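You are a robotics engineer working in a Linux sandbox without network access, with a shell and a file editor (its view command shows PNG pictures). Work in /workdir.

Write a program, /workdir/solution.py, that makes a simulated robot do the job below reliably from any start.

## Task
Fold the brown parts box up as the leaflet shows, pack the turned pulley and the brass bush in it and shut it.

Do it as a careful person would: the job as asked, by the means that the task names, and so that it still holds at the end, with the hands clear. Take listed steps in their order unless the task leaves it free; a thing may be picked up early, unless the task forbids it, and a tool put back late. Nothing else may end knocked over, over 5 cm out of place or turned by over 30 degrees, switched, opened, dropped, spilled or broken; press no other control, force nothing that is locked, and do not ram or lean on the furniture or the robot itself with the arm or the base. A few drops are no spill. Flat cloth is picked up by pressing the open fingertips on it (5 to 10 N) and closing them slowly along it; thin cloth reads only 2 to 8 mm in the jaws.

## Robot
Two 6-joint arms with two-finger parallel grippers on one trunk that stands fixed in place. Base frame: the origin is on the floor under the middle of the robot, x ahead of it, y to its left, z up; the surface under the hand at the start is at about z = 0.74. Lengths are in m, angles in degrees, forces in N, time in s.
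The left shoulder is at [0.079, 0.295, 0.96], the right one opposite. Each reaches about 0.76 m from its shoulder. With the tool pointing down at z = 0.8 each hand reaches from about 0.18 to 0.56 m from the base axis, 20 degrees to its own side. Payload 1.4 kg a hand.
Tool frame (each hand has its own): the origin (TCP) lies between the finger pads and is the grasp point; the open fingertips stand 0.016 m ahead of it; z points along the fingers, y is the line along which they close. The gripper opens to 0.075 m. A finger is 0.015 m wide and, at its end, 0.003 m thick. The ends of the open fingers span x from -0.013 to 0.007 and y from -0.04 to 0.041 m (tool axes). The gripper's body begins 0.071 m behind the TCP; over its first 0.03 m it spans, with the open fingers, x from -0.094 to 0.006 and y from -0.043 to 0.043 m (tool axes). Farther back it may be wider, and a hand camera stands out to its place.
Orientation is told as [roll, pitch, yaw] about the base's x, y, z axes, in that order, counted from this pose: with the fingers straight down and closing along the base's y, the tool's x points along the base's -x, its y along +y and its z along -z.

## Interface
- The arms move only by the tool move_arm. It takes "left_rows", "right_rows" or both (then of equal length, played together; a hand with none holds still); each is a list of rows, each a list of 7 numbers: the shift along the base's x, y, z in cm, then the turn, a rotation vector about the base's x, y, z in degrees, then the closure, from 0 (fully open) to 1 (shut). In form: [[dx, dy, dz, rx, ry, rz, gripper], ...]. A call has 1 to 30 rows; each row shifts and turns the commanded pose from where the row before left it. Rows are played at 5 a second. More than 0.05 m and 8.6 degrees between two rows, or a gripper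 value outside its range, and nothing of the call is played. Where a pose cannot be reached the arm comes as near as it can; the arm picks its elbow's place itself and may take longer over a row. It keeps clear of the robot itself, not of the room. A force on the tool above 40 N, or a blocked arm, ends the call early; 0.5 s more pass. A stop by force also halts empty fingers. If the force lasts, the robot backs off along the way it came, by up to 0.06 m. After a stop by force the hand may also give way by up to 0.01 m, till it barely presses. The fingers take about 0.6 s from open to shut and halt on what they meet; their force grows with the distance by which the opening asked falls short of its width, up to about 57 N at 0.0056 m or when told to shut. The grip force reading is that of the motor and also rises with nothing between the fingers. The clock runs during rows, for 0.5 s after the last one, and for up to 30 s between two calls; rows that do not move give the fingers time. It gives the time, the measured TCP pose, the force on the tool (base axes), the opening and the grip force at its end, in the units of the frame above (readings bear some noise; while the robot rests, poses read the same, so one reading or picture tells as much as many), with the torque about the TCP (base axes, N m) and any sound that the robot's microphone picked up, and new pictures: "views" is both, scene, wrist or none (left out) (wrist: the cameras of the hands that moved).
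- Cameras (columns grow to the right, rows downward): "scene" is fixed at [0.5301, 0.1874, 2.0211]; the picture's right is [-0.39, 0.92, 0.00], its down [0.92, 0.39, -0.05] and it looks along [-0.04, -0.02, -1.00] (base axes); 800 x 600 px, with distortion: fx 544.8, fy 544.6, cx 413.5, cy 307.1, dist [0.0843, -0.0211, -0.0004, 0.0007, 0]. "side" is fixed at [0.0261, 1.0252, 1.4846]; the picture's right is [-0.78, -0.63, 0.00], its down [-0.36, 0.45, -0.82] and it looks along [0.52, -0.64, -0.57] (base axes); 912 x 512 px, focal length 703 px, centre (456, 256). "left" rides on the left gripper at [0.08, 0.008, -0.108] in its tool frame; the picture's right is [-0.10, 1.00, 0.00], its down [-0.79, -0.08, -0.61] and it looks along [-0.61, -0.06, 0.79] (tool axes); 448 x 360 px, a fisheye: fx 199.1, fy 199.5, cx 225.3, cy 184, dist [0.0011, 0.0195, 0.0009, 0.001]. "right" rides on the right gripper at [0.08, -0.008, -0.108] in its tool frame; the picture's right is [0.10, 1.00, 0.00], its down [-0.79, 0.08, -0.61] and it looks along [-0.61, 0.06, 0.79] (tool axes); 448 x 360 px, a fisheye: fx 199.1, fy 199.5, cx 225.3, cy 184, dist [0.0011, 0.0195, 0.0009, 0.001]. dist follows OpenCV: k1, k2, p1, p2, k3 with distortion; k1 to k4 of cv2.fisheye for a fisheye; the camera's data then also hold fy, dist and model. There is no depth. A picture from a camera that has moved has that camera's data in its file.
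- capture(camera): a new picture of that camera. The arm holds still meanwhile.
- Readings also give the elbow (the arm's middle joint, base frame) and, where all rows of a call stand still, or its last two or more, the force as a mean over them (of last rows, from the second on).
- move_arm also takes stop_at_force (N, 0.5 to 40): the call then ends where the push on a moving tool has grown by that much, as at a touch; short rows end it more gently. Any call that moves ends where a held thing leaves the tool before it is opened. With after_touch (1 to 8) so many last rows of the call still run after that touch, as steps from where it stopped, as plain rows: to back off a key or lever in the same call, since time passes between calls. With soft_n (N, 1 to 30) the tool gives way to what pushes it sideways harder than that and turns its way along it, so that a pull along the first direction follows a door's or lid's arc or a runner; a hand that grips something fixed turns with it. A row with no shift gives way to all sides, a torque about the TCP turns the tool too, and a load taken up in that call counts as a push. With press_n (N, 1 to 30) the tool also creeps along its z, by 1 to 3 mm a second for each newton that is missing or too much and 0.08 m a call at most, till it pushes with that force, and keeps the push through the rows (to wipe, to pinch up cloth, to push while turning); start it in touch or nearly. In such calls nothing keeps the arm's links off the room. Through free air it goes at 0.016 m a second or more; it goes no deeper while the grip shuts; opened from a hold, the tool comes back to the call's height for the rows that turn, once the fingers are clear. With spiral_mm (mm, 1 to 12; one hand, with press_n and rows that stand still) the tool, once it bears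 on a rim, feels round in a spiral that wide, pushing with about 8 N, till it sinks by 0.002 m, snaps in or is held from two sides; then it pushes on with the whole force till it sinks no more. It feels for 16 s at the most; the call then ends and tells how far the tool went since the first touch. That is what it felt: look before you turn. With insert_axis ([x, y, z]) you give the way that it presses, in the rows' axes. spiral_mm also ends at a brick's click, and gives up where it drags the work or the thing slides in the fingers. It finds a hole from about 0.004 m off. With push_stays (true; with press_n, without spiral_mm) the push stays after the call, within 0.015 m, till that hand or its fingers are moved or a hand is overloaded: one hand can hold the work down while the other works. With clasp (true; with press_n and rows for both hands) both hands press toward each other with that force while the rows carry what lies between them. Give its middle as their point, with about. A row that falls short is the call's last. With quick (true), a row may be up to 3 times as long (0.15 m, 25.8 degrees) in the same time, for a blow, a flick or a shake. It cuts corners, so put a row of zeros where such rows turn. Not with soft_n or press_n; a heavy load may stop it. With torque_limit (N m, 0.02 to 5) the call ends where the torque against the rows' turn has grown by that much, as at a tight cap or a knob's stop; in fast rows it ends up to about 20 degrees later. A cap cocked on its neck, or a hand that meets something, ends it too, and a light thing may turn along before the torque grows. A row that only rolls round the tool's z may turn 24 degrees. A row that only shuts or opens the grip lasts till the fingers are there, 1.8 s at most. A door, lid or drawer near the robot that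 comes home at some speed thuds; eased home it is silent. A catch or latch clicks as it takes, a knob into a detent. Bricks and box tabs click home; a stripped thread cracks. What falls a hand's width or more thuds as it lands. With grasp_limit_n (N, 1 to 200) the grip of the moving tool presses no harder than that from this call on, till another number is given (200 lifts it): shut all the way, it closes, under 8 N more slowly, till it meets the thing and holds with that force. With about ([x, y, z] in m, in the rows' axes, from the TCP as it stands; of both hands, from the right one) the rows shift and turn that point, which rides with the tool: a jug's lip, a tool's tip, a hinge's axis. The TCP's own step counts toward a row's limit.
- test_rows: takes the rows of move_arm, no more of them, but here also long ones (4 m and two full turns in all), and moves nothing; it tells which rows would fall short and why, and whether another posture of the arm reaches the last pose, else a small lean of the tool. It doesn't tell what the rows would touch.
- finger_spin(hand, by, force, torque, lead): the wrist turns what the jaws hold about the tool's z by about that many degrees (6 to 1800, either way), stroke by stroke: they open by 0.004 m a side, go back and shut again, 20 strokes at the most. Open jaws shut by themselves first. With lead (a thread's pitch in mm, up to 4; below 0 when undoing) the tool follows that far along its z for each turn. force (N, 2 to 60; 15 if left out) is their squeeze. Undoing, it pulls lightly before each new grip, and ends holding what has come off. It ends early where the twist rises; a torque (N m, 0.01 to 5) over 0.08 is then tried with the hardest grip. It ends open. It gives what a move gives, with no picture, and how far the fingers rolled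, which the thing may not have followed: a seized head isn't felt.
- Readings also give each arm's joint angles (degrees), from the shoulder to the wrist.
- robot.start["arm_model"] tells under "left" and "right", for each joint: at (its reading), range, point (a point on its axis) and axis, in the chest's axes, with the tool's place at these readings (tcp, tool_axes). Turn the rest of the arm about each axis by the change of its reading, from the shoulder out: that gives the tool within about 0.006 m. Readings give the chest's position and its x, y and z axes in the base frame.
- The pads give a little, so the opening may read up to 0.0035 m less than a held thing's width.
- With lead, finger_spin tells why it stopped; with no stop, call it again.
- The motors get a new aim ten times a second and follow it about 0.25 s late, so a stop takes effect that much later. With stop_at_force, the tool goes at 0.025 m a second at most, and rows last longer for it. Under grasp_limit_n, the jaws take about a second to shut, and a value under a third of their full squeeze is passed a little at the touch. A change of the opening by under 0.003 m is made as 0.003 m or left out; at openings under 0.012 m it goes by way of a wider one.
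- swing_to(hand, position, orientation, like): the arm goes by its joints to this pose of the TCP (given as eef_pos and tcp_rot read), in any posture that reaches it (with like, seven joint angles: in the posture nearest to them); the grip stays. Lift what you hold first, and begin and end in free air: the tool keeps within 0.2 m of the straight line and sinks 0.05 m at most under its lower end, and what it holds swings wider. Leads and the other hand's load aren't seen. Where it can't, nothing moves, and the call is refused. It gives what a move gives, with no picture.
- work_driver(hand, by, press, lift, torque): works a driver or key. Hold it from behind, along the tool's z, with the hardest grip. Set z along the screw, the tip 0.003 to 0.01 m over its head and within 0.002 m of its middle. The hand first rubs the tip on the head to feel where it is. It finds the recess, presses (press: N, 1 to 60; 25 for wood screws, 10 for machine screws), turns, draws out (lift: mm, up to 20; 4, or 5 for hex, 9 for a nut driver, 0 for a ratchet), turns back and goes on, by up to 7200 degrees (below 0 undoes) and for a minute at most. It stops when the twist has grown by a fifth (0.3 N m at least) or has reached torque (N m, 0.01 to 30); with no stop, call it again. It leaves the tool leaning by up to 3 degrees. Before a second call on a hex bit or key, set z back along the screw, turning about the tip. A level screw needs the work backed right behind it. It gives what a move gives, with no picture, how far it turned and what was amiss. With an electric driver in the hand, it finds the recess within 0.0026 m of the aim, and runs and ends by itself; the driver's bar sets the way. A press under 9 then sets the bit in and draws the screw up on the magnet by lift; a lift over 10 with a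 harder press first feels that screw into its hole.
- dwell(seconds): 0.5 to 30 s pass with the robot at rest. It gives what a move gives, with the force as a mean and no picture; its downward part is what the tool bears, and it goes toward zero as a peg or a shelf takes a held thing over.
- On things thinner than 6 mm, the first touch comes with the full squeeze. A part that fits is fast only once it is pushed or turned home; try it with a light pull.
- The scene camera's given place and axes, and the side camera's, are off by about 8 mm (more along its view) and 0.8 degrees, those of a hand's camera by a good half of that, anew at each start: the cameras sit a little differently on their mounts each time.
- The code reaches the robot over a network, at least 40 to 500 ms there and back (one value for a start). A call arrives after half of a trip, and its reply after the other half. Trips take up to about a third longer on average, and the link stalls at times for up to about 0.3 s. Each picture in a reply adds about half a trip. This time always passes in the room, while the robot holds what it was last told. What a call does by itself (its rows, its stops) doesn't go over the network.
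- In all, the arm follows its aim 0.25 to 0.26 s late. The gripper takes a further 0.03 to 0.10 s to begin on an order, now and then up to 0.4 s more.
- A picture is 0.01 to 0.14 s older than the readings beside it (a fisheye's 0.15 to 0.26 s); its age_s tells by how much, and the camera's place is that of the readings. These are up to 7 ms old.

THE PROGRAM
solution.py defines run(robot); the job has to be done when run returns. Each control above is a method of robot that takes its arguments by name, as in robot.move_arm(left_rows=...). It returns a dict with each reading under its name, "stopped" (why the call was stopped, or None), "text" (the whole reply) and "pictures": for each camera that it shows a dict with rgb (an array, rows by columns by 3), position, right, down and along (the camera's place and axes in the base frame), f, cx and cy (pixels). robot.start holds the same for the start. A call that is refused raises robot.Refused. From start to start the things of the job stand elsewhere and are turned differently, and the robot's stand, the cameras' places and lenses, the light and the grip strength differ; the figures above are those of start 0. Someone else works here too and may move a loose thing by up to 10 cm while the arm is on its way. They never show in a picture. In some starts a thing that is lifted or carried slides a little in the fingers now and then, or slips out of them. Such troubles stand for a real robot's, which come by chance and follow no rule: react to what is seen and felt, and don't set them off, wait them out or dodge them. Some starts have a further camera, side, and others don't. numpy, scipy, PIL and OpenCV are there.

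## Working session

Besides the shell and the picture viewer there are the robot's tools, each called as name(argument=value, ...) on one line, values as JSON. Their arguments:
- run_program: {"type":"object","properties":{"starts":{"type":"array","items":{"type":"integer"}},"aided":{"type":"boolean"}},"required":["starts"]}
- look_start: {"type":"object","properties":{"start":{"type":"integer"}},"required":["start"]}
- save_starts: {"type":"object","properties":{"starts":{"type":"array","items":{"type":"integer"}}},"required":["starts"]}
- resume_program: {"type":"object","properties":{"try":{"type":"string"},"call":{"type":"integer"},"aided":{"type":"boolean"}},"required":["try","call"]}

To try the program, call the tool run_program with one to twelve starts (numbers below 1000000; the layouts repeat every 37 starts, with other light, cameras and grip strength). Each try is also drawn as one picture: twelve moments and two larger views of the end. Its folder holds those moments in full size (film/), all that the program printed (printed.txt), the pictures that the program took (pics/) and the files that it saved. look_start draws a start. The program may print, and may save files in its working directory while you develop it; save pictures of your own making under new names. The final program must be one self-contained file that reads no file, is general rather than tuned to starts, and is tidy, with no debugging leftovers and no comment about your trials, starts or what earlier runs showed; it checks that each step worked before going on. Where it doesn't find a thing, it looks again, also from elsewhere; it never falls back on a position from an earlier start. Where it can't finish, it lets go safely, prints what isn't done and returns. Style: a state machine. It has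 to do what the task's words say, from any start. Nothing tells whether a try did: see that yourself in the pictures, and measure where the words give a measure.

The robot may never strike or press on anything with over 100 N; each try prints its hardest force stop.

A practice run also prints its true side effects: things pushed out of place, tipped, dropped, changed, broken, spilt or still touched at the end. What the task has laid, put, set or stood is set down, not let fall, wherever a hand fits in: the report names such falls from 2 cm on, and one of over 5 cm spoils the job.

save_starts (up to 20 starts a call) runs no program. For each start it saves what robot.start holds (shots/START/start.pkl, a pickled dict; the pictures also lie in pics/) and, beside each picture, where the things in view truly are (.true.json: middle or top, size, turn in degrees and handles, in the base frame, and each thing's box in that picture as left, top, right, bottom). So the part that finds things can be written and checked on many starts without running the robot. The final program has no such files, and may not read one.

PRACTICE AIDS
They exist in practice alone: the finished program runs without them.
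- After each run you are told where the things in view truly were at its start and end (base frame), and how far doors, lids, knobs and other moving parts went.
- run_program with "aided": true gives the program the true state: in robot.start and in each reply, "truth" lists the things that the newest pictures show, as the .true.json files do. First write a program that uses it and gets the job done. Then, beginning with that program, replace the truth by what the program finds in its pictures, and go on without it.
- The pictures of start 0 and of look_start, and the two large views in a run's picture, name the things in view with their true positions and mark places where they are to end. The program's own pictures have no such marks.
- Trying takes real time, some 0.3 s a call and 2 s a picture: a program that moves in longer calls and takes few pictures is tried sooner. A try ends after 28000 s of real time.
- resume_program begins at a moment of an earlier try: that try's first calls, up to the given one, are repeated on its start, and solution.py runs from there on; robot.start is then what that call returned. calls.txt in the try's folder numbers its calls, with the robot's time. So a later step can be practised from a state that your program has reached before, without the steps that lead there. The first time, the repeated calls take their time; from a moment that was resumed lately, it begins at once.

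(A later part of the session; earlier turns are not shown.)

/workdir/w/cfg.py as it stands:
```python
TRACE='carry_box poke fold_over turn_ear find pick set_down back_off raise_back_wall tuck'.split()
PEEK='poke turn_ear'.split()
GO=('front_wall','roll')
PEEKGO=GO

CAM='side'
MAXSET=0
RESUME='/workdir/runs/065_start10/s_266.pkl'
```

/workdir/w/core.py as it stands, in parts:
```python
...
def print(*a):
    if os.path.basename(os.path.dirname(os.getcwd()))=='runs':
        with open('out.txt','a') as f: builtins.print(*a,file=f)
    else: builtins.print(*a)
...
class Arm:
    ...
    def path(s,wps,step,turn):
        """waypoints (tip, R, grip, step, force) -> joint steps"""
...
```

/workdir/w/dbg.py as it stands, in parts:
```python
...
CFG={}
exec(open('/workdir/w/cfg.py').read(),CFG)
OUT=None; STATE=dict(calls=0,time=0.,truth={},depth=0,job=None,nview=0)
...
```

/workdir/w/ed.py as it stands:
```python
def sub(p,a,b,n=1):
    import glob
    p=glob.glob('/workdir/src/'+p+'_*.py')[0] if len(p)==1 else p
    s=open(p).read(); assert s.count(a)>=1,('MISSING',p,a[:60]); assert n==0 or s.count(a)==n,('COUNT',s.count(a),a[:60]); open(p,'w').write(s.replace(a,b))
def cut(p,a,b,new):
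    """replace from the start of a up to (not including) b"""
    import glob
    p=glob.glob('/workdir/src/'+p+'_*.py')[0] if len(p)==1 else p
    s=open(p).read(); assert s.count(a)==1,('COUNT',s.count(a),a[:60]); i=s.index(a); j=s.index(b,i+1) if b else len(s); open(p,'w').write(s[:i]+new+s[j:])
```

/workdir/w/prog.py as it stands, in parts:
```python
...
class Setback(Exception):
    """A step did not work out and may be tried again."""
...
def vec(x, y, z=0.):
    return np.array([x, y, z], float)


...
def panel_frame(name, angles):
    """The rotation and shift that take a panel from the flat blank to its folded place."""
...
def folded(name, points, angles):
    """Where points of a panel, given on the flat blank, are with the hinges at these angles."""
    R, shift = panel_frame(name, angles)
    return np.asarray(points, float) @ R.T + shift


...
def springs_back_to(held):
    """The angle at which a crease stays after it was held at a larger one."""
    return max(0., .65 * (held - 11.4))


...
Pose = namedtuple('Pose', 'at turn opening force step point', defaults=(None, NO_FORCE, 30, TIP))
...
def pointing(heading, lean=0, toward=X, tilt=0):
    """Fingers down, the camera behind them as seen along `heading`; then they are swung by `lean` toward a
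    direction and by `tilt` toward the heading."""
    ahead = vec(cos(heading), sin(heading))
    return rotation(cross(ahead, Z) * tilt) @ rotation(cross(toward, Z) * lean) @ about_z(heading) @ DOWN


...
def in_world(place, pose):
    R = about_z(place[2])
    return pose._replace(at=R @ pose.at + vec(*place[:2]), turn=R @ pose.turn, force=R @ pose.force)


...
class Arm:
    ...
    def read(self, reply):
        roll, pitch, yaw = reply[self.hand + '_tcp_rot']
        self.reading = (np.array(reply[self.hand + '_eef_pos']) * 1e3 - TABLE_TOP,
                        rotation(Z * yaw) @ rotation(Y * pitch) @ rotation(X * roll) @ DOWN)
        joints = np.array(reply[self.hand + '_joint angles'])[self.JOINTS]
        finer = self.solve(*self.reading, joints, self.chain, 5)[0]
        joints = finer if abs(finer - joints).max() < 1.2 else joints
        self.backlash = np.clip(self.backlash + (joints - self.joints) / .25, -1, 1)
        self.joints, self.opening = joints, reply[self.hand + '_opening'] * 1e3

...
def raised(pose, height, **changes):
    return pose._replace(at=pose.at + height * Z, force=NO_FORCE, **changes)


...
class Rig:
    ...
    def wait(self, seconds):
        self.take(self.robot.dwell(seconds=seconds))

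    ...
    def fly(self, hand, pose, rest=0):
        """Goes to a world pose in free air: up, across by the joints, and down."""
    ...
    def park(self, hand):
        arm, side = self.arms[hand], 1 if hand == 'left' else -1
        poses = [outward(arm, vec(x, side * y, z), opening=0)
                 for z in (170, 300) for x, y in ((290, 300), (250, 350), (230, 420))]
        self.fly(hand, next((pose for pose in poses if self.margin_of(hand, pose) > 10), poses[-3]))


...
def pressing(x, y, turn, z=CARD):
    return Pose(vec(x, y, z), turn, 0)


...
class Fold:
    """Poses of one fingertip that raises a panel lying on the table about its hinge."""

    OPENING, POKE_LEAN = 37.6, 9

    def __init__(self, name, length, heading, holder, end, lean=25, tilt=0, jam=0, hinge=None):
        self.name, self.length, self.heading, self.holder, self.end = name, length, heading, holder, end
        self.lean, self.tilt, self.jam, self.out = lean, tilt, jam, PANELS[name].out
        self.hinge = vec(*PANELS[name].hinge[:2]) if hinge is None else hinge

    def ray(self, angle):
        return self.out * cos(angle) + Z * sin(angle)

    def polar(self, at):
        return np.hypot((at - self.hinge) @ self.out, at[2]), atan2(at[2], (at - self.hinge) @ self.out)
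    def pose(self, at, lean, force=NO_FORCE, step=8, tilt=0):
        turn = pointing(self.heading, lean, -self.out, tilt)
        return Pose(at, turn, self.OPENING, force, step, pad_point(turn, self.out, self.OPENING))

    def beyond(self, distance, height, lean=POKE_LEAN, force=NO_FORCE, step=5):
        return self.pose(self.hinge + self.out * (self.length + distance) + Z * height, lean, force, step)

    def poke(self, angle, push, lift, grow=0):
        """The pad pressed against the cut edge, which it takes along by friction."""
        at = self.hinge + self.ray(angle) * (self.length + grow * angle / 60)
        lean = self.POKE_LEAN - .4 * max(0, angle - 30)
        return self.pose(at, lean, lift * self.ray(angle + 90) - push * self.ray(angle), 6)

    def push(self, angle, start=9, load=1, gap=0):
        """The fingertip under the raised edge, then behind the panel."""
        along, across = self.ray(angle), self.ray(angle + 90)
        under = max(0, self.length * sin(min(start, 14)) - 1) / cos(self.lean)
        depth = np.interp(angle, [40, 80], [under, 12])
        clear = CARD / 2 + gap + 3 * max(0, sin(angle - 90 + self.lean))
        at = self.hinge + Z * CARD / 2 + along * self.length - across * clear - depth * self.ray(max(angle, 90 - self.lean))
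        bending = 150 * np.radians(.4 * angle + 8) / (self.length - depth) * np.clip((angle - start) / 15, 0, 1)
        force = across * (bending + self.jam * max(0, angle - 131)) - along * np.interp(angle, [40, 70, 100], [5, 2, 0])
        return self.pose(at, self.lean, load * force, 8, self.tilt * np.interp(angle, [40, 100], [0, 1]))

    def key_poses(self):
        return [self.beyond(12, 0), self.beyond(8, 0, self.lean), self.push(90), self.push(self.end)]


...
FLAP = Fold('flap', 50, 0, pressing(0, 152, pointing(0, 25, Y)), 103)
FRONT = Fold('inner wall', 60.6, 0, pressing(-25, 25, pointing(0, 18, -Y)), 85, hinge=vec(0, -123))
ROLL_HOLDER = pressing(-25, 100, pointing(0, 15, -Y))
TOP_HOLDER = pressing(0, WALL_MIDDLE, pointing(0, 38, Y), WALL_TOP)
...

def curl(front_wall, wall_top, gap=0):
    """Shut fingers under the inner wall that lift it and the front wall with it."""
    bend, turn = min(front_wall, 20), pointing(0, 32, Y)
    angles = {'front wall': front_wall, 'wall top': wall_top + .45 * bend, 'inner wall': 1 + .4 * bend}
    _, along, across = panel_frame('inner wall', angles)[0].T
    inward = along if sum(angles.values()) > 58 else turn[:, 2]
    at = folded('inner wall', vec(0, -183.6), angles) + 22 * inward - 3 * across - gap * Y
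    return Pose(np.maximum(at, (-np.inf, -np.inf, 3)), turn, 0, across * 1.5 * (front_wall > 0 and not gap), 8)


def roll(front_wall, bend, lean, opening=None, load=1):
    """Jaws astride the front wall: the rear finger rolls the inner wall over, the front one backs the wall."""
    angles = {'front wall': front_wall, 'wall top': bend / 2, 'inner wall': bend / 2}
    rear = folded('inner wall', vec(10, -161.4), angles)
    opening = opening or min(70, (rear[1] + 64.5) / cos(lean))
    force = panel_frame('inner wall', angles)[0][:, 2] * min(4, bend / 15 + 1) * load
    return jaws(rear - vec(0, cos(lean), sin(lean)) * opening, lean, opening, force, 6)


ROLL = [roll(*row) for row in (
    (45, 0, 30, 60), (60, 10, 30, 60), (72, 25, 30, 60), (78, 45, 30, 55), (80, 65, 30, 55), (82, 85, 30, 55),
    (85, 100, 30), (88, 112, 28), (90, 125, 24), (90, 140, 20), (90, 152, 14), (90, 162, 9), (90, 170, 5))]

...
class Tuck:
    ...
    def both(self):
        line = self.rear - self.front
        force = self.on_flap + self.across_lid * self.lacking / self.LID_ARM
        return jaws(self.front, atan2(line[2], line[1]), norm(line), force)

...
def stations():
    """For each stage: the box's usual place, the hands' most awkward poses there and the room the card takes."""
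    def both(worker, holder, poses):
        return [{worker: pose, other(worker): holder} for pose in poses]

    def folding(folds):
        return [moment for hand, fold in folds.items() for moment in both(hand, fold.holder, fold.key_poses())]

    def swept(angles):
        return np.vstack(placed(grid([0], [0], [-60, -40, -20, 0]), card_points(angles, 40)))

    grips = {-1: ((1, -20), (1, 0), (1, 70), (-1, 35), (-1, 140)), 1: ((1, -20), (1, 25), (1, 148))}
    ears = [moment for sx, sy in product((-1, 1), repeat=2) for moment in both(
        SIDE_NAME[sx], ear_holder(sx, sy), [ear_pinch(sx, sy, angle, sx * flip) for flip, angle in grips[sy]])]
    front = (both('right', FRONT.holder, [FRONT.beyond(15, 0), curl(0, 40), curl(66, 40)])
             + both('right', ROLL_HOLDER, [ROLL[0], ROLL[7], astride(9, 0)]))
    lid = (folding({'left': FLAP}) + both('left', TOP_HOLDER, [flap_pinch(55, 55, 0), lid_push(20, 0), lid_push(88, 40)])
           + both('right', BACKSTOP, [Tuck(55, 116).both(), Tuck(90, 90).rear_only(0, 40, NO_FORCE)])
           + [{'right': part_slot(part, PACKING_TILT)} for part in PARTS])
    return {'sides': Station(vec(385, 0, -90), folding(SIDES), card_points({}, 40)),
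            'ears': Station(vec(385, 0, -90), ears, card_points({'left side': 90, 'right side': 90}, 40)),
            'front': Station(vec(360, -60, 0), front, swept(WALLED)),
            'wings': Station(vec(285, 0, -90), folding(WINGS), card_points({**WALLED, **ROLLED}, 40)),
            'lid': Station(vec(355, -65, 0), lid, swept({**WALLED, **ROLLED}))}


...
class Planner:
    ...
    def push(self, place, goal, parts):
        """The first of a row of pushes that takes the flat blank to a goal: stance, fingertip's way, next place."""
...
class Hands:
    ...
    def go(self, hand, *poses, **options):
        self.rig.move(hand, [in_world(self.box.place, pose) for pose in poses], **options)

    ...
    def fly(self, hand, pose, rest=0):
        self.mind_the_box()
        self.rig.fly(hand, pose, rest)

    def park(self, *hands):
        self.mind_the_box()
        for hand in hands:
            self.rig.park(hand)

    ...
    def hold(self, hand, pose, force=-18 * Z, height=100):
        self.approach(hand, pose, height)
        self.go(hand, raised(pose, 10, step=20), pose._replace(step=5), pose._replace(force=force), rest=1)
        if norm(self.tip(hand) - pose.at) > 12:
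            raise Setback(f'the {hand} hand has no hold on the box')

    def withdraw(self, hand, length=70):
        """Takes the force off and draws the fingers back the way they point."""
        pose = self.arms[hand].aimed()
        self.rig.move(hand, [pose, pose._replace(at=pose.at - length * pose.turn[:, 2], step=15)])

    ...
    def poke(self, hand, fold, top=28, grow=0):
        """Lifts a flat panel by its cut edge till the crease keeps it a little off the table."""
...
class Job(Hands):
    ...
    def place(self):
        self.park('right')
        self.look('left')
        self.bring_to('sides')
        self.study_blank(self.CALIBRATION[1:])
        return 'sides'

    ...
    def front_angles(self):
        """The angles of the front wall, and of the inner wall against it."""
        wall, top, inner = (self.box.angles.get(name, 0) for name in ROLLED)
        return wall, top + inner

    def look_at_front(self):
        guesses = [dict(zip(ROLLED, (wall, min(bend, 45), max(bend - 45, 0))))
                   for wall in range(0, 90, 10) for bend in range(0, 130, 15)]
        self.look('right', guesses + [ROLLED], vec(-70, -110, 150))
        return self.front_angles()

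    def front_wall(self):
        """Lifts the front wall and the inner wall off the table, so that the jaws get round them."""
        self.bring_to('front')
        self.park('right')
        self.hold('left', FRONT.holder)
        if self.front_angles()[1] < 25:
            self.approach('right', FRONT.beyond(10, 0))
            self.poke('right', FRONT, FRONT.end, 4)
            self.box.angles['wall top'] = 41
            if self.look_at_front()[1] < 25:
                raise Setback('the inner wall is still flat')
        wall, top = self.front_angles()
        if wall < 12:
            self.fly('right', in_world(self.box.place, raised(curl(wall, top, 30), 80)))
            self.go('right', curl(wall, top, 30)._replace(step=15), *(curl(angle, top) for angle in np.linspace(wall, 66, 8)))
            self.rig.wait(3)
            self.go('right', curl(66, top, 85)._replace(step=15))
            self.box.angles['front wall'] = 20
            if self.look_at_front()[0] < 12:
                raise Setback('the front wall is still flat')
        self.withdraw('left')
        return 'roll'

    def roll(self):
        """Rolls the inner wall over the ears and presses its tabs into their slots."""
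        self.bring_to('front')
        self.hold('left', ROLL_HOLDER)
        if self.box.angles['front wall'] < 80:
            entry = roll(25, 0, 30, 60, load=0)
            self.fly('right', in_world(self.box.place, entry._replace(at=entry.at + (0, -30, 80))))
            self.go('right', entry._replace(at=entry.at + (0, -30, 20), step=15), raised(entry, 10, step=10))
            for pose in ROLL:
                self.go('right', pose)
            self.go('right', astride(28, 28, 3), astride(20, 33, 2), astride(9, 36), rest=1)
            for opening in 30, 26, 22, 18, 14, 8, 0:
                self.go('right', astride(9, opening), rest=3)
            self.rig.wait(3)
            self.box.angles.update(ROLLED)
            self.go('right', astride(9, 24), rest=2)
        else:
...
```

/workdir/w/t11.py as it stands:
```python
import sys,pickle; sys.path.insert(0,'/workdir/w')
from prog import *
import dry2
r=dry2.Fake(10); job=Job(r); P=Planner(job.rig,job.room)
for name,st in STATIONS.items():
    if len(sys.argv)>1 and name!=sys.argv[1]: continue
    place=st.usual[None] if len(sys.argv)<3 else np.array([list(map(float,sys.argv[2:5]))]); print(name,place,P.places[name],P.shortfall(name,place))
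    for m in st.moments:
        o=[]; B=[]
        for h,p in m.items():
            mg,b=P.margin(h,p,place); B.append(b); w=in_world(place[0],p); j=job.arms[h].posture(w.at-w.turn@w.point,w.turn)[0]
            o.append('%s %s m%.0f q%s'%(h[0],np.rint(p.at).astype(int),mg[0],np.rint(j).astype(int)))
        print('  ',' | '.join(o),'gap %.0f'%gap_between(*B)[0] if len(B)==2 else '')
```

resume_program(try="065_start10", call=266, aided=true)

```text
start 10: the program ran to its end; ended at 655 s after 14 calls; force stops 0; side effects: pk box is still touched; picture: runs/067_start10/film.png
truly, at the start (base frame, m): brown parts box middle [0.341, 0.069, 0.741], turned -101.0 degrees; turned pulley middle [0.417, -0.137, 0.748], turned 157.0 degrees; brown parts box inside top [0.343, 0.068, 0.743], turned -101.0 degrees; brass bush middle [0.46, -0.23, 0.749], turned 157.0 degrees; brown parts box right back ear middle [0.405, -0.066, 0.741], turned to 0.0 degrees (shut 90.0, open 0.0); brown parts box right side middle [0.319, -0.05, 0.741], turned to -0.0 degrees (shut 90.0, open 0.0); brown parts box front wall middle [0.252, 0.085, 0.741], turned to -0.0 degrees (shut 90.0, open 0.0); brown parts box left side middle [0.364, 0.187, 0.741], turned to -0.0 degrees (shut 90.0, open 0.0); brown parts box wall top middle [0.22, 0.091, 0.741], turned to -0.0 degrees (shut 90.0, open 0.0); brown parts box left front ear middle [0.277, 0.203, 0.741], turned to -0.0 degrees (shut 90.0, open 0.0); brown parts box right lid wing middle [0.498, -0.07, 0.741], turned to 0.0 degrees (shut 90.0, open 0.0); brown parts box right front ear middle [0.233, -0.034, 0.741], turned to -0.0 degrees (shut 90.0, open 0.0); brown parts box back wall middle [0.431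, 0.052, 0.741], turned to -0.0 degrees (shut 90.0, open 0.0); brown parts box inner wall middle [0.189, 0.097, 0.741], turned to -0.0 degrees (shut 90.0, open 0.0); brown parts box left back ear middle [0.45, 0.171, 0.741], turned to 0.0 degrees (shut 90.0, open 0.0); brown parts box lid middle [0.515, 0.036, 0.741], turned to -0.0 degrees (shut 90.0, open 0.0)
truly, at the end (base frame, m): brown parts box middle [0.352, -0.06, 0.741], turned -2.0 degrees; turned pulley middle [0.41, -0.371, 0.748], turned 41.0 degrees; brown parts box inside top [0.352, -0.059, 0.743], turned -2.0 degrees; brass bush middle [0.53, -0.354, 0.749], turned 139.0 degrees; brown parts box left back ear middle [0.291, 0.004, 0.772], turned to 82.2 degrees (shut 90.0, open 0.0); brown parts box back wall middle [0.355, 0.03, 0.741], turned to 0.1 degrees (shut 90.0, open 0.0); brown parts box left side middle [0.259, -0.057, 0.771], turned to 87.4 degrees (shut 90.0, open 0.0); brown parts box right back ear middle [0.417, -0.003, 0.771], turned to 87.6 degrees (shut 90.0, open 0.0); brown parts box left front ear middle [0.286, -0.12, 0.772], turned to 82.3 degrees (shut 90.0, open 0.0); brown parts box right side middle [0.444, -0.064, 0.771], turned to 89.1 degrees (shut 90.0, open 0.0); brown parts box front wall middle [0.349, -0.151, 0.742], turned to 0.0 degrees (shut 90.0, open 0.0); brown parts box right front ear middle [0.413, -0.125, 0.771], turned to 82.6 degrees (shut 90.0, open 0.0); brown parts box lid middle [0.358, 0.116, 0.742], turned to -0.1 degrees (shut 90.0, open 0.0); brown parts box wall top middle [0.348, -0.183, 0.744], turned to 42.5 degrees (shut 90.0, open 0.0); brown parts box inner wall middle [0.347, -0.206, 0.765], turned to -0.1 degrees (shut 90.0, open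 0.0); brown parts box left lid wing middle [0.251, 0.122, 0.742], turned to 0.4 degrees (shut 90.0, open 0.0)
truly, parts that move: brown parts box right back ear turns from 90 (shut) to 0 (open) degrees: 0 at the start, 0 to 87.7 on the way, 87.6 at the end; brown parts box right side turns from 90 (shut) to 0 (open) degrees: -0 at the start, -0 to 89.1 on the way, 89.1 at the end; brown parts box front wall turns from 90 (shut) to 0 (open) degrees: -0 at the start, -0 to 0.6 on the way, 0 at the end; brown parts box left side turns from 90 (shut) to 0 (open) degrees: -0 at the start, -0 to 88 on the way, 87.4 at the end; brown parts box wall top turns from 90 (shut) to 0 (open) degrees: -0 at the start, -0 to 42.5 on the way, 42.5 at the end; brown parts box left front ear turns from 90 (shut) to 0 (open) degrees: -0 at the start, -0 to 82.4 on the way, 82.3 at the end; brown parts box right lid wing turns from 90 (shut) to 0 (open) degrees: 0 at the start, 0 to 0 on the way, 0 at the end; brown parts box right front ear turns from 90 (shut) to 0 (open) degrees: -0 at the start, -0 to 82.6 on the way, 82.6 at the end
The box is folded, packed and shut.
```

```bash
cd /workdir && cat > w/oo <<'EOF'
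#!/bin/bash
# compact: joins TRUE lines to the line before, hides plain OK locates
cd /workdir; d=${D:-$(ls -d runs/* | tail -1)}; echo "== $d"
grep -vE "locate v[0-9]+ . OK L? m[0-9]+ c0.0[0-4] [^|]*$" $d/out.txt | sed -E 's/^ *([0-9]+) +[0-9.]+ +/\1 /; s/ +/ /g' | awk '/^[0-9]+ TRUE/{sub(/^[0-9]+ TRUE/,""); printf " >%s",$0; next}{printf "\n%s",$0}' | cut -c1-${W:-220} | tail -${1:-200}; echo; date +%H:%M
EOF
w/oo
```

```text
== runs/067_start10

266 ===== front_wall
270 go l [-25.0 25.0 3.0] miss [-3.1 4.9 -3.6] op 0.0 F [1.3 1.3 21.1] > [352.0 -60.0 -1.9] ls87 rs89 lfe82 rfe83 lbe82 rbe88 wt42 iw1
273 go r [0.0 -67.0 92.8] miss [0.0 2.2 0.5] op 0.0 F [-0.0 0.1 -0.3] > iw-0
276 go r [0.0 -152.0 92.8] miss [1.2 1.6 -0.7] op 0.0 F [-1.9 -0.2 -0.2] > 
279 locate v2 r OK m123 c0.01 [356.4 -56.8 -1.3] mv [-1.1 1.8 0.1] err [4.4 3.2 0.7] | fw2 wt34 iw6 | T wt42
279 SETBACK the front wall is still flat @ enter:1579 front_wall:1716 > setback 
280 END setbacks {} real 21 s cpu 7 s

10:23
```

```bash
cd /workdir && python - <<'EOF'
import sys; sys.path.insert(0,'/workdir/w')
from ed import *
cut('j',"            self.fly('right', in_world(self.box.place, raised(curl(wall","            self.box.angles['front wall'] = 20",'''            entry = curl(0, top)._replace(at=vec(0, -190, 6), step=20)
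            self.fly('right', in_world(self.box.place, raised(entry, 90)))
            self.go('right', entry, rest=1)
            self.go('right', *(curl(angle, top) for angle in np.linspace(0, 66, 8)))
            self.rig.wait(3)
            self.go('right', curl(66, top, 85)._replace(step=15))
''')
sub('f',"""    bend, turn = min(front_wall, 20), pointing(0, 32, Y)
    angles = {'front wall': front_wall, 'wall top': wall_top + .45 * bend, 'inner wall': 1 + .4 * bend}
""","""    bend, turn = min(front_wall, 20), pointing(0, 32, Y)
    angles = {'front wall': front_wall, 'wall top': wall_top + .45 * bend, 'inner wall': .4 * bend}
""")
sub('f',"+ 22 * inward - 3 * across","+ 25 * inward - 3 * across")
EOF
./build; echo "SPLIT=lambda state,hand,fn: fn=='front_wall'" >> w/cfg.py
```

```text
(no output)
```

resume_program(try="065_start10", call=266, aided=true)

```text
start 10: the program ran to its end; ended at 663 s after 30 calls; force stops 0; side effects: pk box is still touched; picture: runs/068_start10/film.png
truly, at the start (base frame, m): brown parts box middle [0.341, 0.069, 0.741], turned -101.0 degrees; turned pulley middle [0.417, -0.137, 0.748], turned 157.0 degrees; brown parts box inside top [0.343, 0.068, 0.743], turned -101.0 degrees; brass bush middle [0.46, -0.23, 0.749], turned 157.0 degrees; brown parts box right back ear middle [0.405, -0.066, 0.741], turned to 0.0 degrees (shut 90.0, open 0.0); brown parts box right side middle [0.319, -0.05, 0.741], turned to -0.0 degrees (shut 90.0, open 0.0); brown parts box front wall middle [0.252, 0.085, 0.741], turned to -0.0 degrees (shut 90.0, open 0.0); brown parts box left side middle [0.364, 0.187, 0.741], turned to -0.0 degrees (shut 90.0, open 0.0); brown parts box wall top middle [0.22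, 0.091, 0.741], turned to -0.0 degrees (shut 90.0, open 0.0); brown parts box left front ear middle [0.277, 0.203, 0.741], turned to -0.0 degrees (shut 90.0, open 0.0); brown parts box right lid wing middle [0.498, -0.07, 0.741], turned to 0.0 degrees (shut 90.0, open 0.0); brown parts box right front ear middle [0.233, -0.034, 0.741], turned to -0.0 degrees (shut 90.0, open 0.0); brown parts box back wall middle [0.431, 0.052, 0.741], turned to -0.0 degrees (shut 90.0, open 0.0); brown parts box inner wall middle [0.189, 0.097, 0.741], turned to -0.0 degrees (shut 90.0, open 0.0); brown parts box left back ear middle [0.45, 0.171, 0.741], turned to 0.0 degrees (shut 90.0, open 0.0); brown parts box lid middle [0.515, 0.036, 0.741], turned to -0.0 degrees (shut 90.0, open 0.0)
truly, at the end (base frame, m): brown parts box middle [0.352, -0.06, 0.741], turned -2.0 degrees; turned pulley middle [0.41, -0.371, 0.748], turned 41.0 degrees; brown parts box inside top [0.352, -0.059, 0.743], turned -2.0 degrees; brass bush middle [0.53, -0.354, 0.749], turned 139.0 degrees; brown parts box left back ear middle [0.291, 0.004, 0.772], turned to 81.8 degrees (shut 90.0, open 0.0); brown parts box back wall middle [0.355, 0.03, 0.741], turned to 0.1 degrees (shut 90.0, open 0.0); brown parts box left side middle [0.259, -0.057, 0.771], turned to 87.3 degrees (shut 90.0, open 0.0); brown parts box right back ear middle [0.417, -0.003, 0.771], turned to 87.6 degrees (shut 90.0, open 0.0); brown parts box left front ear middle [0.286, -0.12, 0.772], turned to 82.3 degrees (shut 90.0, open 0.0); brown parts box right side middle [0.444, -0.064, 0.771], turned to 89.1 degrees (shut 90.0, open 0.0); brown parts box front wall middle [0.349, -0.151, 0.742], turned to 0.0 degrees (shut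 90.0, open 0.0); brown parts box right front ear middle [0.413, -0.124, 0.771], turned to 82.6 degrees (shut 90.0, open 0.0); brown parts box lid middle [0.358, 0.116, 0.742], turned to -0.0 degrees (shut 90.0, open 0.0); brown parts box wall top middle [0.348, -0.182, 0.744], turned to 42.6 degrees (shut 90.0, open 0.0); brown parts box inner wall middle [0.347, -0.206, 0.765], turned to -0.1 degrees (shut 90.0, open 0.0); brown parts box left lid wing middle [0.251, 0.122, 0.742], turned to 0.4 degrees (shut 90.0, open 0.0)
truly, parts that move: brown parts box right back ear turns from 90 (shut) to 0 (open) degrees: 0 at the start, 0 to 87.7 on the way, 87.6 at the end; brown parts box right side turns from 90 (shut) to 0 (open) degrees: -0 at the start, -0 to 89.1 on the way, 89.1 at the end; brown parts box front wall turns from 90 (shut) to 0 (open) degrees: -0 at the start, -0 to 13.5 on the way, 0 at the end; brown parts box left side turns from 90 (shut) to 0 (open) degrees: -0 at the start, -0 to 88 on the way, 87.3 at the end; brown parts box wall top turns from 90 (shut) to 0 (open) degrees: -0 at the start, -0 to 76.3 on the way, 42.6 at the end; brown parts box left front ear turns from 90 (shut) to 0 (open) degrees: -0 at the start, -0 to 82.4 on the way, 82.3 at the end; brown parts box right lid wing turns from 90 (shut) to 0 (open) degrees: 0 at the start, 0 to 0 on the way, 0 at the end; brown parts box right front ear turns from 90 (shut) to 0 (open) degrees: -0 at the start, -0 to 82.6 on the way, 82.6 at the end
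The box is folded, packed and shut.
```

```bash
cd /workdir && w/oo
```

```text
== runs/068_start10

266 ===== front_wall
270 go l [-25.0 25.0 3.0] miss [-3.4 4.5 -3.7] op 0.0 F [0.5 -0.1 20.0] > [352.0 -60.0 -1.9] ls87 rs89 lfe82 rfe83 lbe82 rbe88 wt42 iw1
273 go r [0.0 -190.0 6.0] miss [-3.3 0.8 -1.4] op 0.0 F [0.8 -0.3 0.4] > 
275 go r [0.0 -158.9 17.0] miss [-1.2 -1.1 -1.3] op 0.0 F [1.5 -1.5 -1.2] > 
277 go r [0.0 -145.1 40.4] miss [0.3 1.2 0.8] op 0.0 F [1.0 -0.4 -1.2] > fw7 wt52 iw3
279 go r [0.0 -132.5 56.2] miss [0.5 -0.3 -0.5] op 0.0 F [-0.7 -2.1 -1.7] > fw12 wt59 iw4
281 go r [0.0 -122.0 67.2] miss [1.1 -0.1 -0.3] op 0.0 F [-0.6 -2.2 -2.6] > wt70 iw6
283 go r [0.0 -110.4 76.2] miss [0.6 -2.1 -1.1] op 0.0 F [0.5 -3.0 -1.6] > fw8 wt76
285 go r [0.0 -97.5 83.2] miss [1.3 1.2 0.2] op 0.0 F [0.3 0.3 -1.7] > fw0 wt43 iw-0
287 go r [0.0 -83.6 88.0] miss [0.8 2.0 0.6] op 0.0 F [0.1 -0.8 -1.6] > 
289 go r [0.0 -69.1 90.5] miss [1.3 2.4 1.5] op 0.0 F [-0.1 -1.0 -0.3] > 
292 go r [0.0 -154.1 90.5] miss [0.9 2.7 0.5] op 0.0 F [-1.2 -0.1 0.0] > 
295 locate v2 r OK m131 c0.01 [356.3 -57.3 -1.3] mv [-1.6 0.2 0.3] err [4.3 2.7 0.7] | wt41 | T wt43
295 SETBACK the front wall is still flat @ enter:1579 front_wall:1718 > setback 
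296 END setbacks {} real 30 s cpu 8 s

10:25
```

```bash
cd /workdir && python - <<'EOF'
import sys; sys.path.insert(0,'/workdir/w')
from ed import *
cut('f',"def curl(front_wall, wall_top, gap=0):","def roll(",'''def curl(front_wall, gap=0):
    """Shut fingers deep under the inner wall that lift it and the front wall with it."""
    angles = {'front wall': front_wall, 'wall top': 55}
    across = panel_frame('front wall', angles)[0][:, 2]
    at = folded('inner wall', vec(0, -136), angles)
    at += (folded('front wall', vec(0, -108), angles) - at) * np.interp(front_wall, [25, 70], [0, 1])
    return Pose(at - 3 * across - gap * Y, pointing(0, 35, Y), 0, across * 2 * (front_wall > 0 and not gap), 8)


''')
cut('j',"        wall, top = self.front_angles()\n        if wall < 12:","        self.withdraw('left')\n        return 'roll'",'''        wall = self.front_angles()[0]
        if wall < 35:
            entry = curl(max(wall - 10, 0), 55)
            self.fly('right', in_world(self.box.place, raised(entry, 90)))
            self.go('right', entry._replace(step=20), rest=1)
            self.go('right', *(curl(angle) for angle in np.linspace(max(wall - 10, 0), 86, 9)), rest=1)
            self.rig.wait(8)
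            self.go('right', curl(70), curl(55), curl(45, 40))
            self.box.angles['front wall'] = springs_back_to(86)
            if self.look_at_front()[0] < 35:
                raise Setback('the front wall does not stay up')
''')
sub('f',"""    (45, 0, 30, 60), (60, 10, 30, 60), (72, 25, 30, 60), (78, 45, 30, 55), (80, 65, 30, 55), (82, 85, 30, 55),
    (85, 100, 30),""","""    (50, 35, 30, 55), (60, 48, 30, 55), (68, 62, 30, 55), (74, 76, 30, 55), (80, 88, 30, 55),
    (85, 100, 30),""")
sub('j',"""            entry = roll(25, 0, 30, 60, load=0)
            self.fly('right', in_world(self.box.place, entry._replace(at=entry.at + (0, -30, 80))))
            self.go('right', entry._replace(at=entry.at + (0, -30, 20), step=15), raised(entry, 10, step=10))
""","""            entry = roll(35, 20, 30, 55, load=0)
            self.fly('right', in_world(self.box.place, entry._replace(at=entry.at + (0, -20, 70))))
            self.go('right', entry._replace(step=15), rest=1)
""")
sub('g',"curl(0, 40), curl(66, 40)]","curl(0, 55), curl(86)]")
sub('j',"""        self.park('right')
        self.hold('left', FRONT.holder)""","""        self.park('right')
        self.hold('left', FRONT.holder)""")
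EOF
./build; python - <<'EOF'
import sys,pickle; sys.path.insert(0,'/workdir/w')
from prog import *
for a in np.linspace(0,86,9): p=curl(a); print(a,p.at.round(1),end='; ')
print()
for p in [roll(35,20,30,55)]+ROLL: print((p.at+p.turn[:,1]*p.opening/2)[1:].round(),(p.at-p.turn[:,1]*p.opening/2)[1:].round(),end='; ')
EOF
```

```text
0.0 [   0.  -130.2   11.1]; 10.75 [   0.  -127.2   23.7]; 21.5 [   0.  -121.9   35.6]; 32.25 [   0.  -112.7   42.4]; 43.0 [   0.  -102.6   45.2]; 53.75 [  0.  -93.3  45.8]; 64.5 [  0.  -85.2  44.7]; 75.25 [  0.  -77.7  45.3]; 86.0 [  0.  -69.2  47.6]; 
[-135.   67.] [-183.   40.]; [-106.   87.] [-154.   60.]; [-82.  92.] [-130.   65.]; [-61.  90.] [-108.   62.]; [-45.  82.] [-93.  55.]; [-34.  73.] [-81.  46.]; [-27.  63.] [-64.  41.]; [-25.  53.] [-64.  32.]; [-26.  44.] [-64.  27.]; [-31.  36.] [-64.  24.]; [-37.  31.] [-64.  24.]; [-43.  28.] [-64.  24.]; [-47.  26.] [-64.  24.]; 
```

resume_program(try="065_start10", call=266, aided=true)

```text
start 10: the program ran to its end; ended at 672 s after 36 calls; force stops 0; side effects: pk box is still touched; picture: runs/069_start10/film.png
truly, at the start (base frame, m): brown parts box middle [0.341, 0.069, 0.741], turned -101.0 degrees; turned pulley middle [0.417, -0.137, 0.748], turned 157.0 degrees; brown parts box inside top [0.343, 0.068, 0.743], turned -101.0 degrees; brass bush middle [0.46, -0.23, 0.749], turned 157.0 degrees; brown parts box right back ear middle [0.405, -0.066, 0.741], turned to 0.0 degrees (shut 90.0, open 0.0); brown parts box right side middle [0.319, -0.05, 0.741], turned to -0.0 degrees (shut 90.0, open 0.0); brown parts box front wall middle [0.252, 0.085, 0.741], turned to -0.0 degrees (shut 90.0, open 0.0); brown parts box left side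 middle [0.364, 0.187, 0.741], turned to -0.0 degrees (shut 90.0, open 0.0); brown parts box wall top middle [0.22, 0.091, 0.741], turned to -0.0 degrees (shut 90.0, open 0.0); brown parts box left front ear middle [0.277, 0.203, 0.741], turned to -0.0 degrees (shut 90.0, open 0.0); brown parts box right lid wing middle [0.498, -0.07, 0.741], turned to 0.0 degrees (shut 90.0, open 0.0); brown parts box right front ear middle [0.233, -0.034, 0.741], turned to -0.0 degrees (shut 90.0, open 0.0); brown parts box back wall middle [0.431, 0.052, 0.741], turned to -0.0 degrees (shut 90.0, open 0.0); brown parts box inner wall middle [0.189, 0.097, 0.741], turned to -0.0 degrees (shut 90.0, open 0.0); brown parts box left back ear middle [0.45, 0.171, 0.741], turned to 0.0 degrees (shut 90.0, open 0.0); brown parts box lid middle [0.515, 0.036, 0.741], turned to -0.0 degrees (shut 90.0, open 0.0)
truly, at the end (base frame, m): brown parts box middle [0.352, -0.06, 0.741], turned -2.0 degrees; turned pulley middle [0.41, -0.371, 0.748], turned 41.0 degrees; brown parts box inside top [0.352, -0.058, 0.743], turned -2.0 degrees; brass bush middle [0.53, -0.354, 0.749], turned 139.0 degrees; brown parts box left back ear middle [0.291, 0.005, 0.772], turned to 81.3 degrees (shut 90.0, open 0.0); brown parts box back wall middle [0.355, 0.031, 0.741], turned to 0.1 degrees (shut 90.0, open 0.0); brown parts box left side middle [0.26, -0.057, 0.771], turned to 87.6 degrees (shut 90.0, open 0.0); brown parts box right back ear middle [0.417, -0.003, 0.772], turned to 87.6 degrees (shut 90.0, open 0.0); brown parts box left front ear middle [0.287, -0.12, 0.772], turned to 82.5 degrees (shut 90.0, open 0.0); brown parts box front wall middle [0.349, -0.147, 0.755], turned to 28.3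 degrees (shut 90.0, open 0.0); brown parts box right side middle [0.445, -0.063, 0.771], turned to 87.8 degrees (shut 90.0, open 0.0); brown parts box inner wall middle [0.349, -0.172, 0.804], turned to 1.5 degrees (shut 90.0, open 0.0); brown parts box right front ear middle [0.414, -0.124, 0.772], turned to 82.8 degrees (shut 90.0, open 0.0); brown parts box lid middle [0.358, 0.116, 0.742], turned to -0.0 degrees (shut 90.0, open 0.0); brown parts box wall top middle [0.349, -0.173, 0.773], turned to 61.7 degrees (shut 90.0, open 0.0); brown parts box left lid wing middle [0.25, 0.123, 0.742], turned to 0.4 degrees (shut 90.0, open 0.0)
truly, parts that move: brown parts box right back ear turns from 90 (shut) to 0 (open) degrees: 0 at the start, 0 to 87.7 on the way, 87.6 at the end; brown parts box right side turns from 90 (shut) to 0 (open) degrees: -0 at the start, -0 to 89.1 on the way, 87.8 at the end; brown parts box front wall turns from 90 (shut) to 0 (open) degrees: -0 at the start, -0 to 53.7 on the way, 28.3 at the end; brown parts box left side turns from 90 (shut) to 0 (open) degrees: -0 at the start, -0 to 88 on the way, 87.6 at the end; brown parts box wall top turns from 90 (shut) to 0 (open) degrees: -0 at the start, -0 to 107.9 on the way, 61.7 at the end; brown parts box left front ear turns from 90 (shut) to 0 (open) degrees: -0 at the start, -0 to 98.3 on the way, 82.5 at the end; brown parts box right lid wing turns from 90 (shut) to 0 (open) degrees: 0 at the start, 0 to 0 on the way, 0 at the end; brown parts box right front ear turns from 90 (shut) to 0 (open) degrees: -0 at the start, -0 to 97.8 on the way, 82.8 at the end
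The box is folded, packed and shut.
```

```bash
cd /workdir && w/oo
```

```text
== runs/069_start10

266 ===== front_wall
270 go l [-25.0 25.0 3.0] miss [-3.3 5.2 -3.5] op 0.0 F [0.5 0.8 19.3] > [352.0 -61.0 -1.9] ls87 rs89 lfe82 rfe83 lbe81 rbe88 wt42 iw1
273 go r [0.0 -185.2 11.1] miss [-2.7 1.1 -0.8] op 0.0 F [0.8 -0.2 0.4] > 
275 go r [0.0 -130.2 11.1] miss [-0.5 -2.0 3.3] op 0.0 F [1.7 -2.2 -0.1] > fw2 wt60 iw4
277 go r [0.0 -127.2 23.7] miss [-0.3 -1.0 0.6] op 0.0 F [1.2 -0.8 -1.0] > fw8 wt58
279 go r [0.0 -121.9 35.6] miss [0.8 -2.9 0.1] op 0.0 F [-0.8 -3.2 -2.5] > fw16 wt57
281 go r [0.0 -112.7 42.4] miss [1.1 -6.1 0.2] op 0.0 F [-0.0 -3.4 -0.9] > fw22 wt62
283 go r [0.0 -102.6 45.2] miss [1.3 -8.0 0.4] op 0.0 F [-0.2 -5.0 -0.9] > fw25 wt75
285 go r [0.0 -93.3 45.8] miss [1.7 -7.7 2.7] op 0.0 F [-0.3 -5.6 0.8] > fw29 wt90 iw6
287 go r [0.0 -85.2 44.7] miss [1.1 -7.1 3.7] op 0.0 F [-1.3 -5.7 3.0] > rs88 fw35 wt104
289 go r [0.0 -77.7 45.3] miss [1.2 -9.3 4.3] op 0.0 F [-1.6 -8.0 5.9] > lfe86 rfe85 fw39 wt108
291 go r [0.0 -69.2 47.6] miss [1.4 -6.7 8.3] op 0.0 F [0.3 -6.4 5.6] > lfe98 rfe97 fw52 wt107 iw4
294 go r [0.0 -81.6 43.7] miss [-0.4 3.3 10.8] op 0.0 F [1.5 -2.6 5.6] > lfe91 rfe90 fw49
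296 go r [0.0 -92.3 45.8] miss [0.6 5.4 7.8] op 0.0 F [2.0 -1.1 1.3] > lfe84 rfe84 fw42 wt99
298 go r [0.0 -140.8 45.5] miss [1.2 3.1 1.5] op 0.0 F [-1.4 0.5 1.0] > lfe82 rfe83 fw28 wt62 iw2
301 locate v2 r OK m74 c0.01 [355.8 -56.9 -1.5] mv [-2.1 1.0 0.0] err [3.8 3.1 0.3] | fw35 wt45 | T fw28 wt62
301 SETBACK the front wall does not stay up @ enter:1578 front_wall:1717 > setback 
302 END setbacks {} real 40 s cpu 8 s

10:27
```

```bash
cd /workdir && python - <<'EOF'
import sys; sys.path.insert(0,'/workdir/w')
from ed import *
cut('f',"def curl(front_wall, gap=0):","def roll(",'''# Shut fingers under the inner wall that lift the front wall off the table with it.
CURL = [FRONT_WALL.pose(vec(0, y, z), FRONT_WALL.lean, vec(0, 3, 1) * load)
        for y, z, load in ((-132, 10, 0), (-127, 23, .5), (-122, 35, 1), (-116, 44, 1))]


''')
sub('f',"""    OPENING, POKE_LEAN = 37.6, 9

    def __init__(self, name, length, heading, holder, end, lean=25, tilt=0, jam=0, hinge=None):
""","""    POKE_LEAN = 9

    def __init__(self, name, length, heading, holder, end, lean=25, tilt=0, jam=0, hinge=None, opening=37.6, crease=150):
        self.opening, self.crease = opening, crease
""")
sub('f',"self.OPENING","self.opening",0)
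sub('f',"bending = 150 * np","bending = self.crease * np")
sub('f',"""FRONT = Fold('inner wall', 60.6, 0, pressing(-25, 25, pointing(0, 18, -Y)), 85, hinge=vec(0, -123))
""","""INNER_WALL = Fold('inner wall', 60.6, 0, pressing(-15, 20, pointing(0, 15, -Y)), 85, hinge=vec(0, -123))
FRONT_WALL = Fold('front wall', 60, 0, INNER_WALL.holder, 86, lean=38, opening=0, crease=300)
""")
sub('f',"""        depth = np.interp(angle, [40, 80], [under, 12])""","""        depth = np.interp(angle, [40, 80], [under, max(under, 12)])""")
sub('g',"both('right', FRONT.holder, [FRONT.beyond(15, 0), curl(0, 55), curl(86)])","both('right', INNER_WALL.holder, [INNER_WALL.beyond(15, 0), *FRONT_WALL.key_poses()[1:]])")
sub('j',"FRONT.","INNER_WALL.",0)
sub('j',"self.poke('right', FRONT, ","self.poke('right', INNER_WALL, ")
cut('j',"            entry = curl(max(wall - 10, 0), 55)","            self.box.angles['front wall'] = springs",'''            fold = FRONT_WALL
            self.fly('right', in_world(self.box.place, fold.beyond(65, 100, fold.lean)))
            self.go('right', fold.beyond(65, 12, fold.lean, step=20), rest=1)
            if wall < 10:
                self.go('right', *CURL, rest=1)
                self.rig.wait(5)
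            self.go('right', fold.beyond(25, 15, fold.lean, step=10), fold.beyond(15, 2, fold.lean), rest=1)
            self.go('right', fold.beyond(0, 2, fold.lean),
                    *(fold.push(angle, 14) for angle in np.linspace(14, fold.end, 10)), rest=1)
            self.rig.wait(8)
            self.go('right', fold.push(70, 14, 0), fold.push(55, 14, 0), fold.push(45, 14, 0, 15), fold.beyond(30, 45, fold.lean))
''')
EOF
./build; python w/t11.py front | cut -c1-150
```

```text
front [[360. -60.   0.]] [360. -60.   0.] [0.]
   r [   0 -199    0] m92 q[  5  34 116  29  81   5] | l [-15  20   3] m77 q[42 48 90 32 79 43] gap 97
   r [   0 -130    0] m92 q[  0  41 117  23  52   0] | l [-15  20   3] m77 q[42 48 90 32 79 43] gap 100
   r [  0 -65  50] m93 q[ 10  32 117  23  53  13] | l [-15  20   3] m77 q[42 48 90 32 79 43] gap 60
   r [  0 -68  49] m93 q[ 10  32 117  24  53  12] | l [-15  20   3] m77 q[42 48 90 32 79 43] gap 62
   r [  10 -130   73] m111 q[  3  28 111  39  60   4] | l [-25 100   3] m67 q[ 34  39 108  25  78  35] gap 183
   r [ 10 -45  35] m103 q[ 19  34 110  28  67  21] | l [-25 100   3] m67 q[ 34  39 108  25  78  35] gap 83
   r [ 10 -58   9] m102 q[27 41 99 39 90 27] | l [-25 100   3] m67 q[ 34  39 108  25  78  35] gap 50
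```

resume_program(try="065_start10", call=266, aided=true)

```text
start 10: the program ran to its end; ended at 773 s after 130 calls; force stops 0; side effects: none; picture: runs/070_start10/film.png
truly, at the start (base frame, m): brown parts box middle [0.341, 0.069, 0.741], turned -101.0 degrees; turned pulley middle [0.417, -0.137, 0.748], turned 157.0 degrees; brown parts box inside top [0.343, 0.068, 0.743], turned -101.0 degrees; brass bush middle [0.46, -0.23, 0.749], turned 157.0 degrees; brown parts box right back ear middle [0.405, -0.066, 0.741], turned to 0.0 degrees (shut 90.0, open 0.0); brown parts box right side middle [0.319, -0.05, 0.741], turned to -0.0 degrees (shut 90.0, open 0.0); brown parts box front wall middle [0.252, 0.085, 0.741], turned to -0.0 degrees (shut 90.0, open 0.0); brown parts box left side middle [0.364, 0.187, 0.741], turned to -0.0 degrees (shut 90.0, open 0.0); brown parts box wall top middle [0.22, 0.091, 0.741], turned to -0.0 degrees (shut 90.0, open 0.0); brown parts box left front ear middle [0.277, 0.203, 0.741], turned to -0.0 degrees (shut 90.0, open 0.0); brown parts box right lid wing middle [0.498, -0.07, 0.741], turned to 0.0 degrees (shut 90.0, open 0.0); brown parts box right front ear middle [0.233, -0.034, 0.741], turned to -0.0 degrees (shut 90.0, open 0.0); brown parts box back wall middle [0.431, 0.052, 0.741], turned to -0.0 degrees (shut 90.0, open 0.0); brown parts box inner wall middle [0.189, 0.097, 0.741], turned to -0.0 degrees (shut 90.0, open 0.0); brown parts box left back ear middle [0.45, 0.171, 0.741], turned to 0.0 degrees (shut 90.0, open 0.0); brown parts box lid middle [0.515, 0.036, 0.741], turned to -0.0 degrees (shut 90.0, open 0.0)
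truly, at the end (base frame, m): brown parts box middle [0.353, -0.06, 0.742], turned -2.0 degrees; turned pulley middle [0.41, -0.371, 0.748], turned 41.0 degrees; brown parts box inside top [0.353, -0.058, 0.743], turned -2.0 degrees; brass bush middle [0.53, -0.354, 0.749], turned 139.0 degrees; brown parts box left front ear middle [0.288, -0.119, 0.772], turned to 85.7 degrees (shut 90.0, open 0.0); brown parts box inner wall middle [0.351, -0.128, 0.799], turned to 62.3 degrees (shut 90.0, open 0.0); brown parts box wall top middle [0.35, -0.157, 0.79], turned to 54.3 degrees (shut 90.0, open 0.0); brown parts box left side middle [0.26, -0.057, 0.771], turned to 87.9 degrees (shut 90.0, open 0.0); brown parts box lid flap middle [0.361, 0.197, 0.742], turned to -0.0 degrees (shut 90.0, open 0.0); brown parts box front wall middle [0.35, -0.14, 0.764], turned to 51.4 degrees (shut 90.0, open 0.0); brown parts box left lid wing middle [0.25, 0.122, 0.742], turned to 0.3 degrees (shut 90.0, open 0.0); brown parts box left back ear middle [0.291, 0.003, 0.772], turned to 83.9 degrees (shut 90.0, open 0.0); brown parts box lid middle [0.358, 0.116, 0.742], turned to 0.3 degrees (shut 90.0, open 0.0); brown parts box right front ear middle [0.413, -0.122, 0.771], turned to 86.9 degrees (shut 90.0, open 0.0); brown parts box right side middle [0.444, -0.063, 0.771], turned to 89.5 degrees (shut 90.0, open 0.0); brown parts box right lid wing middle [0.466, 0.116, 0.742], turned to 0.4 degrees (shut 90.0, open 0.0)
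truly, parts that move: brown parts box right back ear turns from 90 (shut) to 0 (open) degrees: 0 at the start, 0 to 87.7 on the way, 82.9 at the end; brown parts box right side turns from 90 (shut) to 0 (open) degrees: -0 at the start, -0 to 90.8 on the way, 89.5 at the end; brown parts box front wall turns from 90 (shut) to 0 (open) degrees: -0 at the start, -0 to 90.8 on the way, 51.4 at the end; brown parts box left side turns from 90 (shut) to 0 (open) degrees: -0 at the start, -0 to 90.8 on the way, 87.9 at the end; brown parts box wall top turns from 90 (shut) to 0 (open) degrees: -0 at the start, -0 to 98.3 on the way, 54.3 at the end; brown parts box left front ear turns from 90 (shut) to 0 (open) degrees: -0 at the start, -0 to 106 on the way, 85.7 at the end; brown parts box right lid wing turns from 90 (shut) to 0 (open) degrees: 0 at the start, 0 to 0.4 on the way, 0.4 at the end; brown parts box right front ear turns from 90 (shut) to 0 (open) degrees: -0 at the start, -0 to 102.1 on the way, 86.9 at the end
The box is folded, packed and shut.
```

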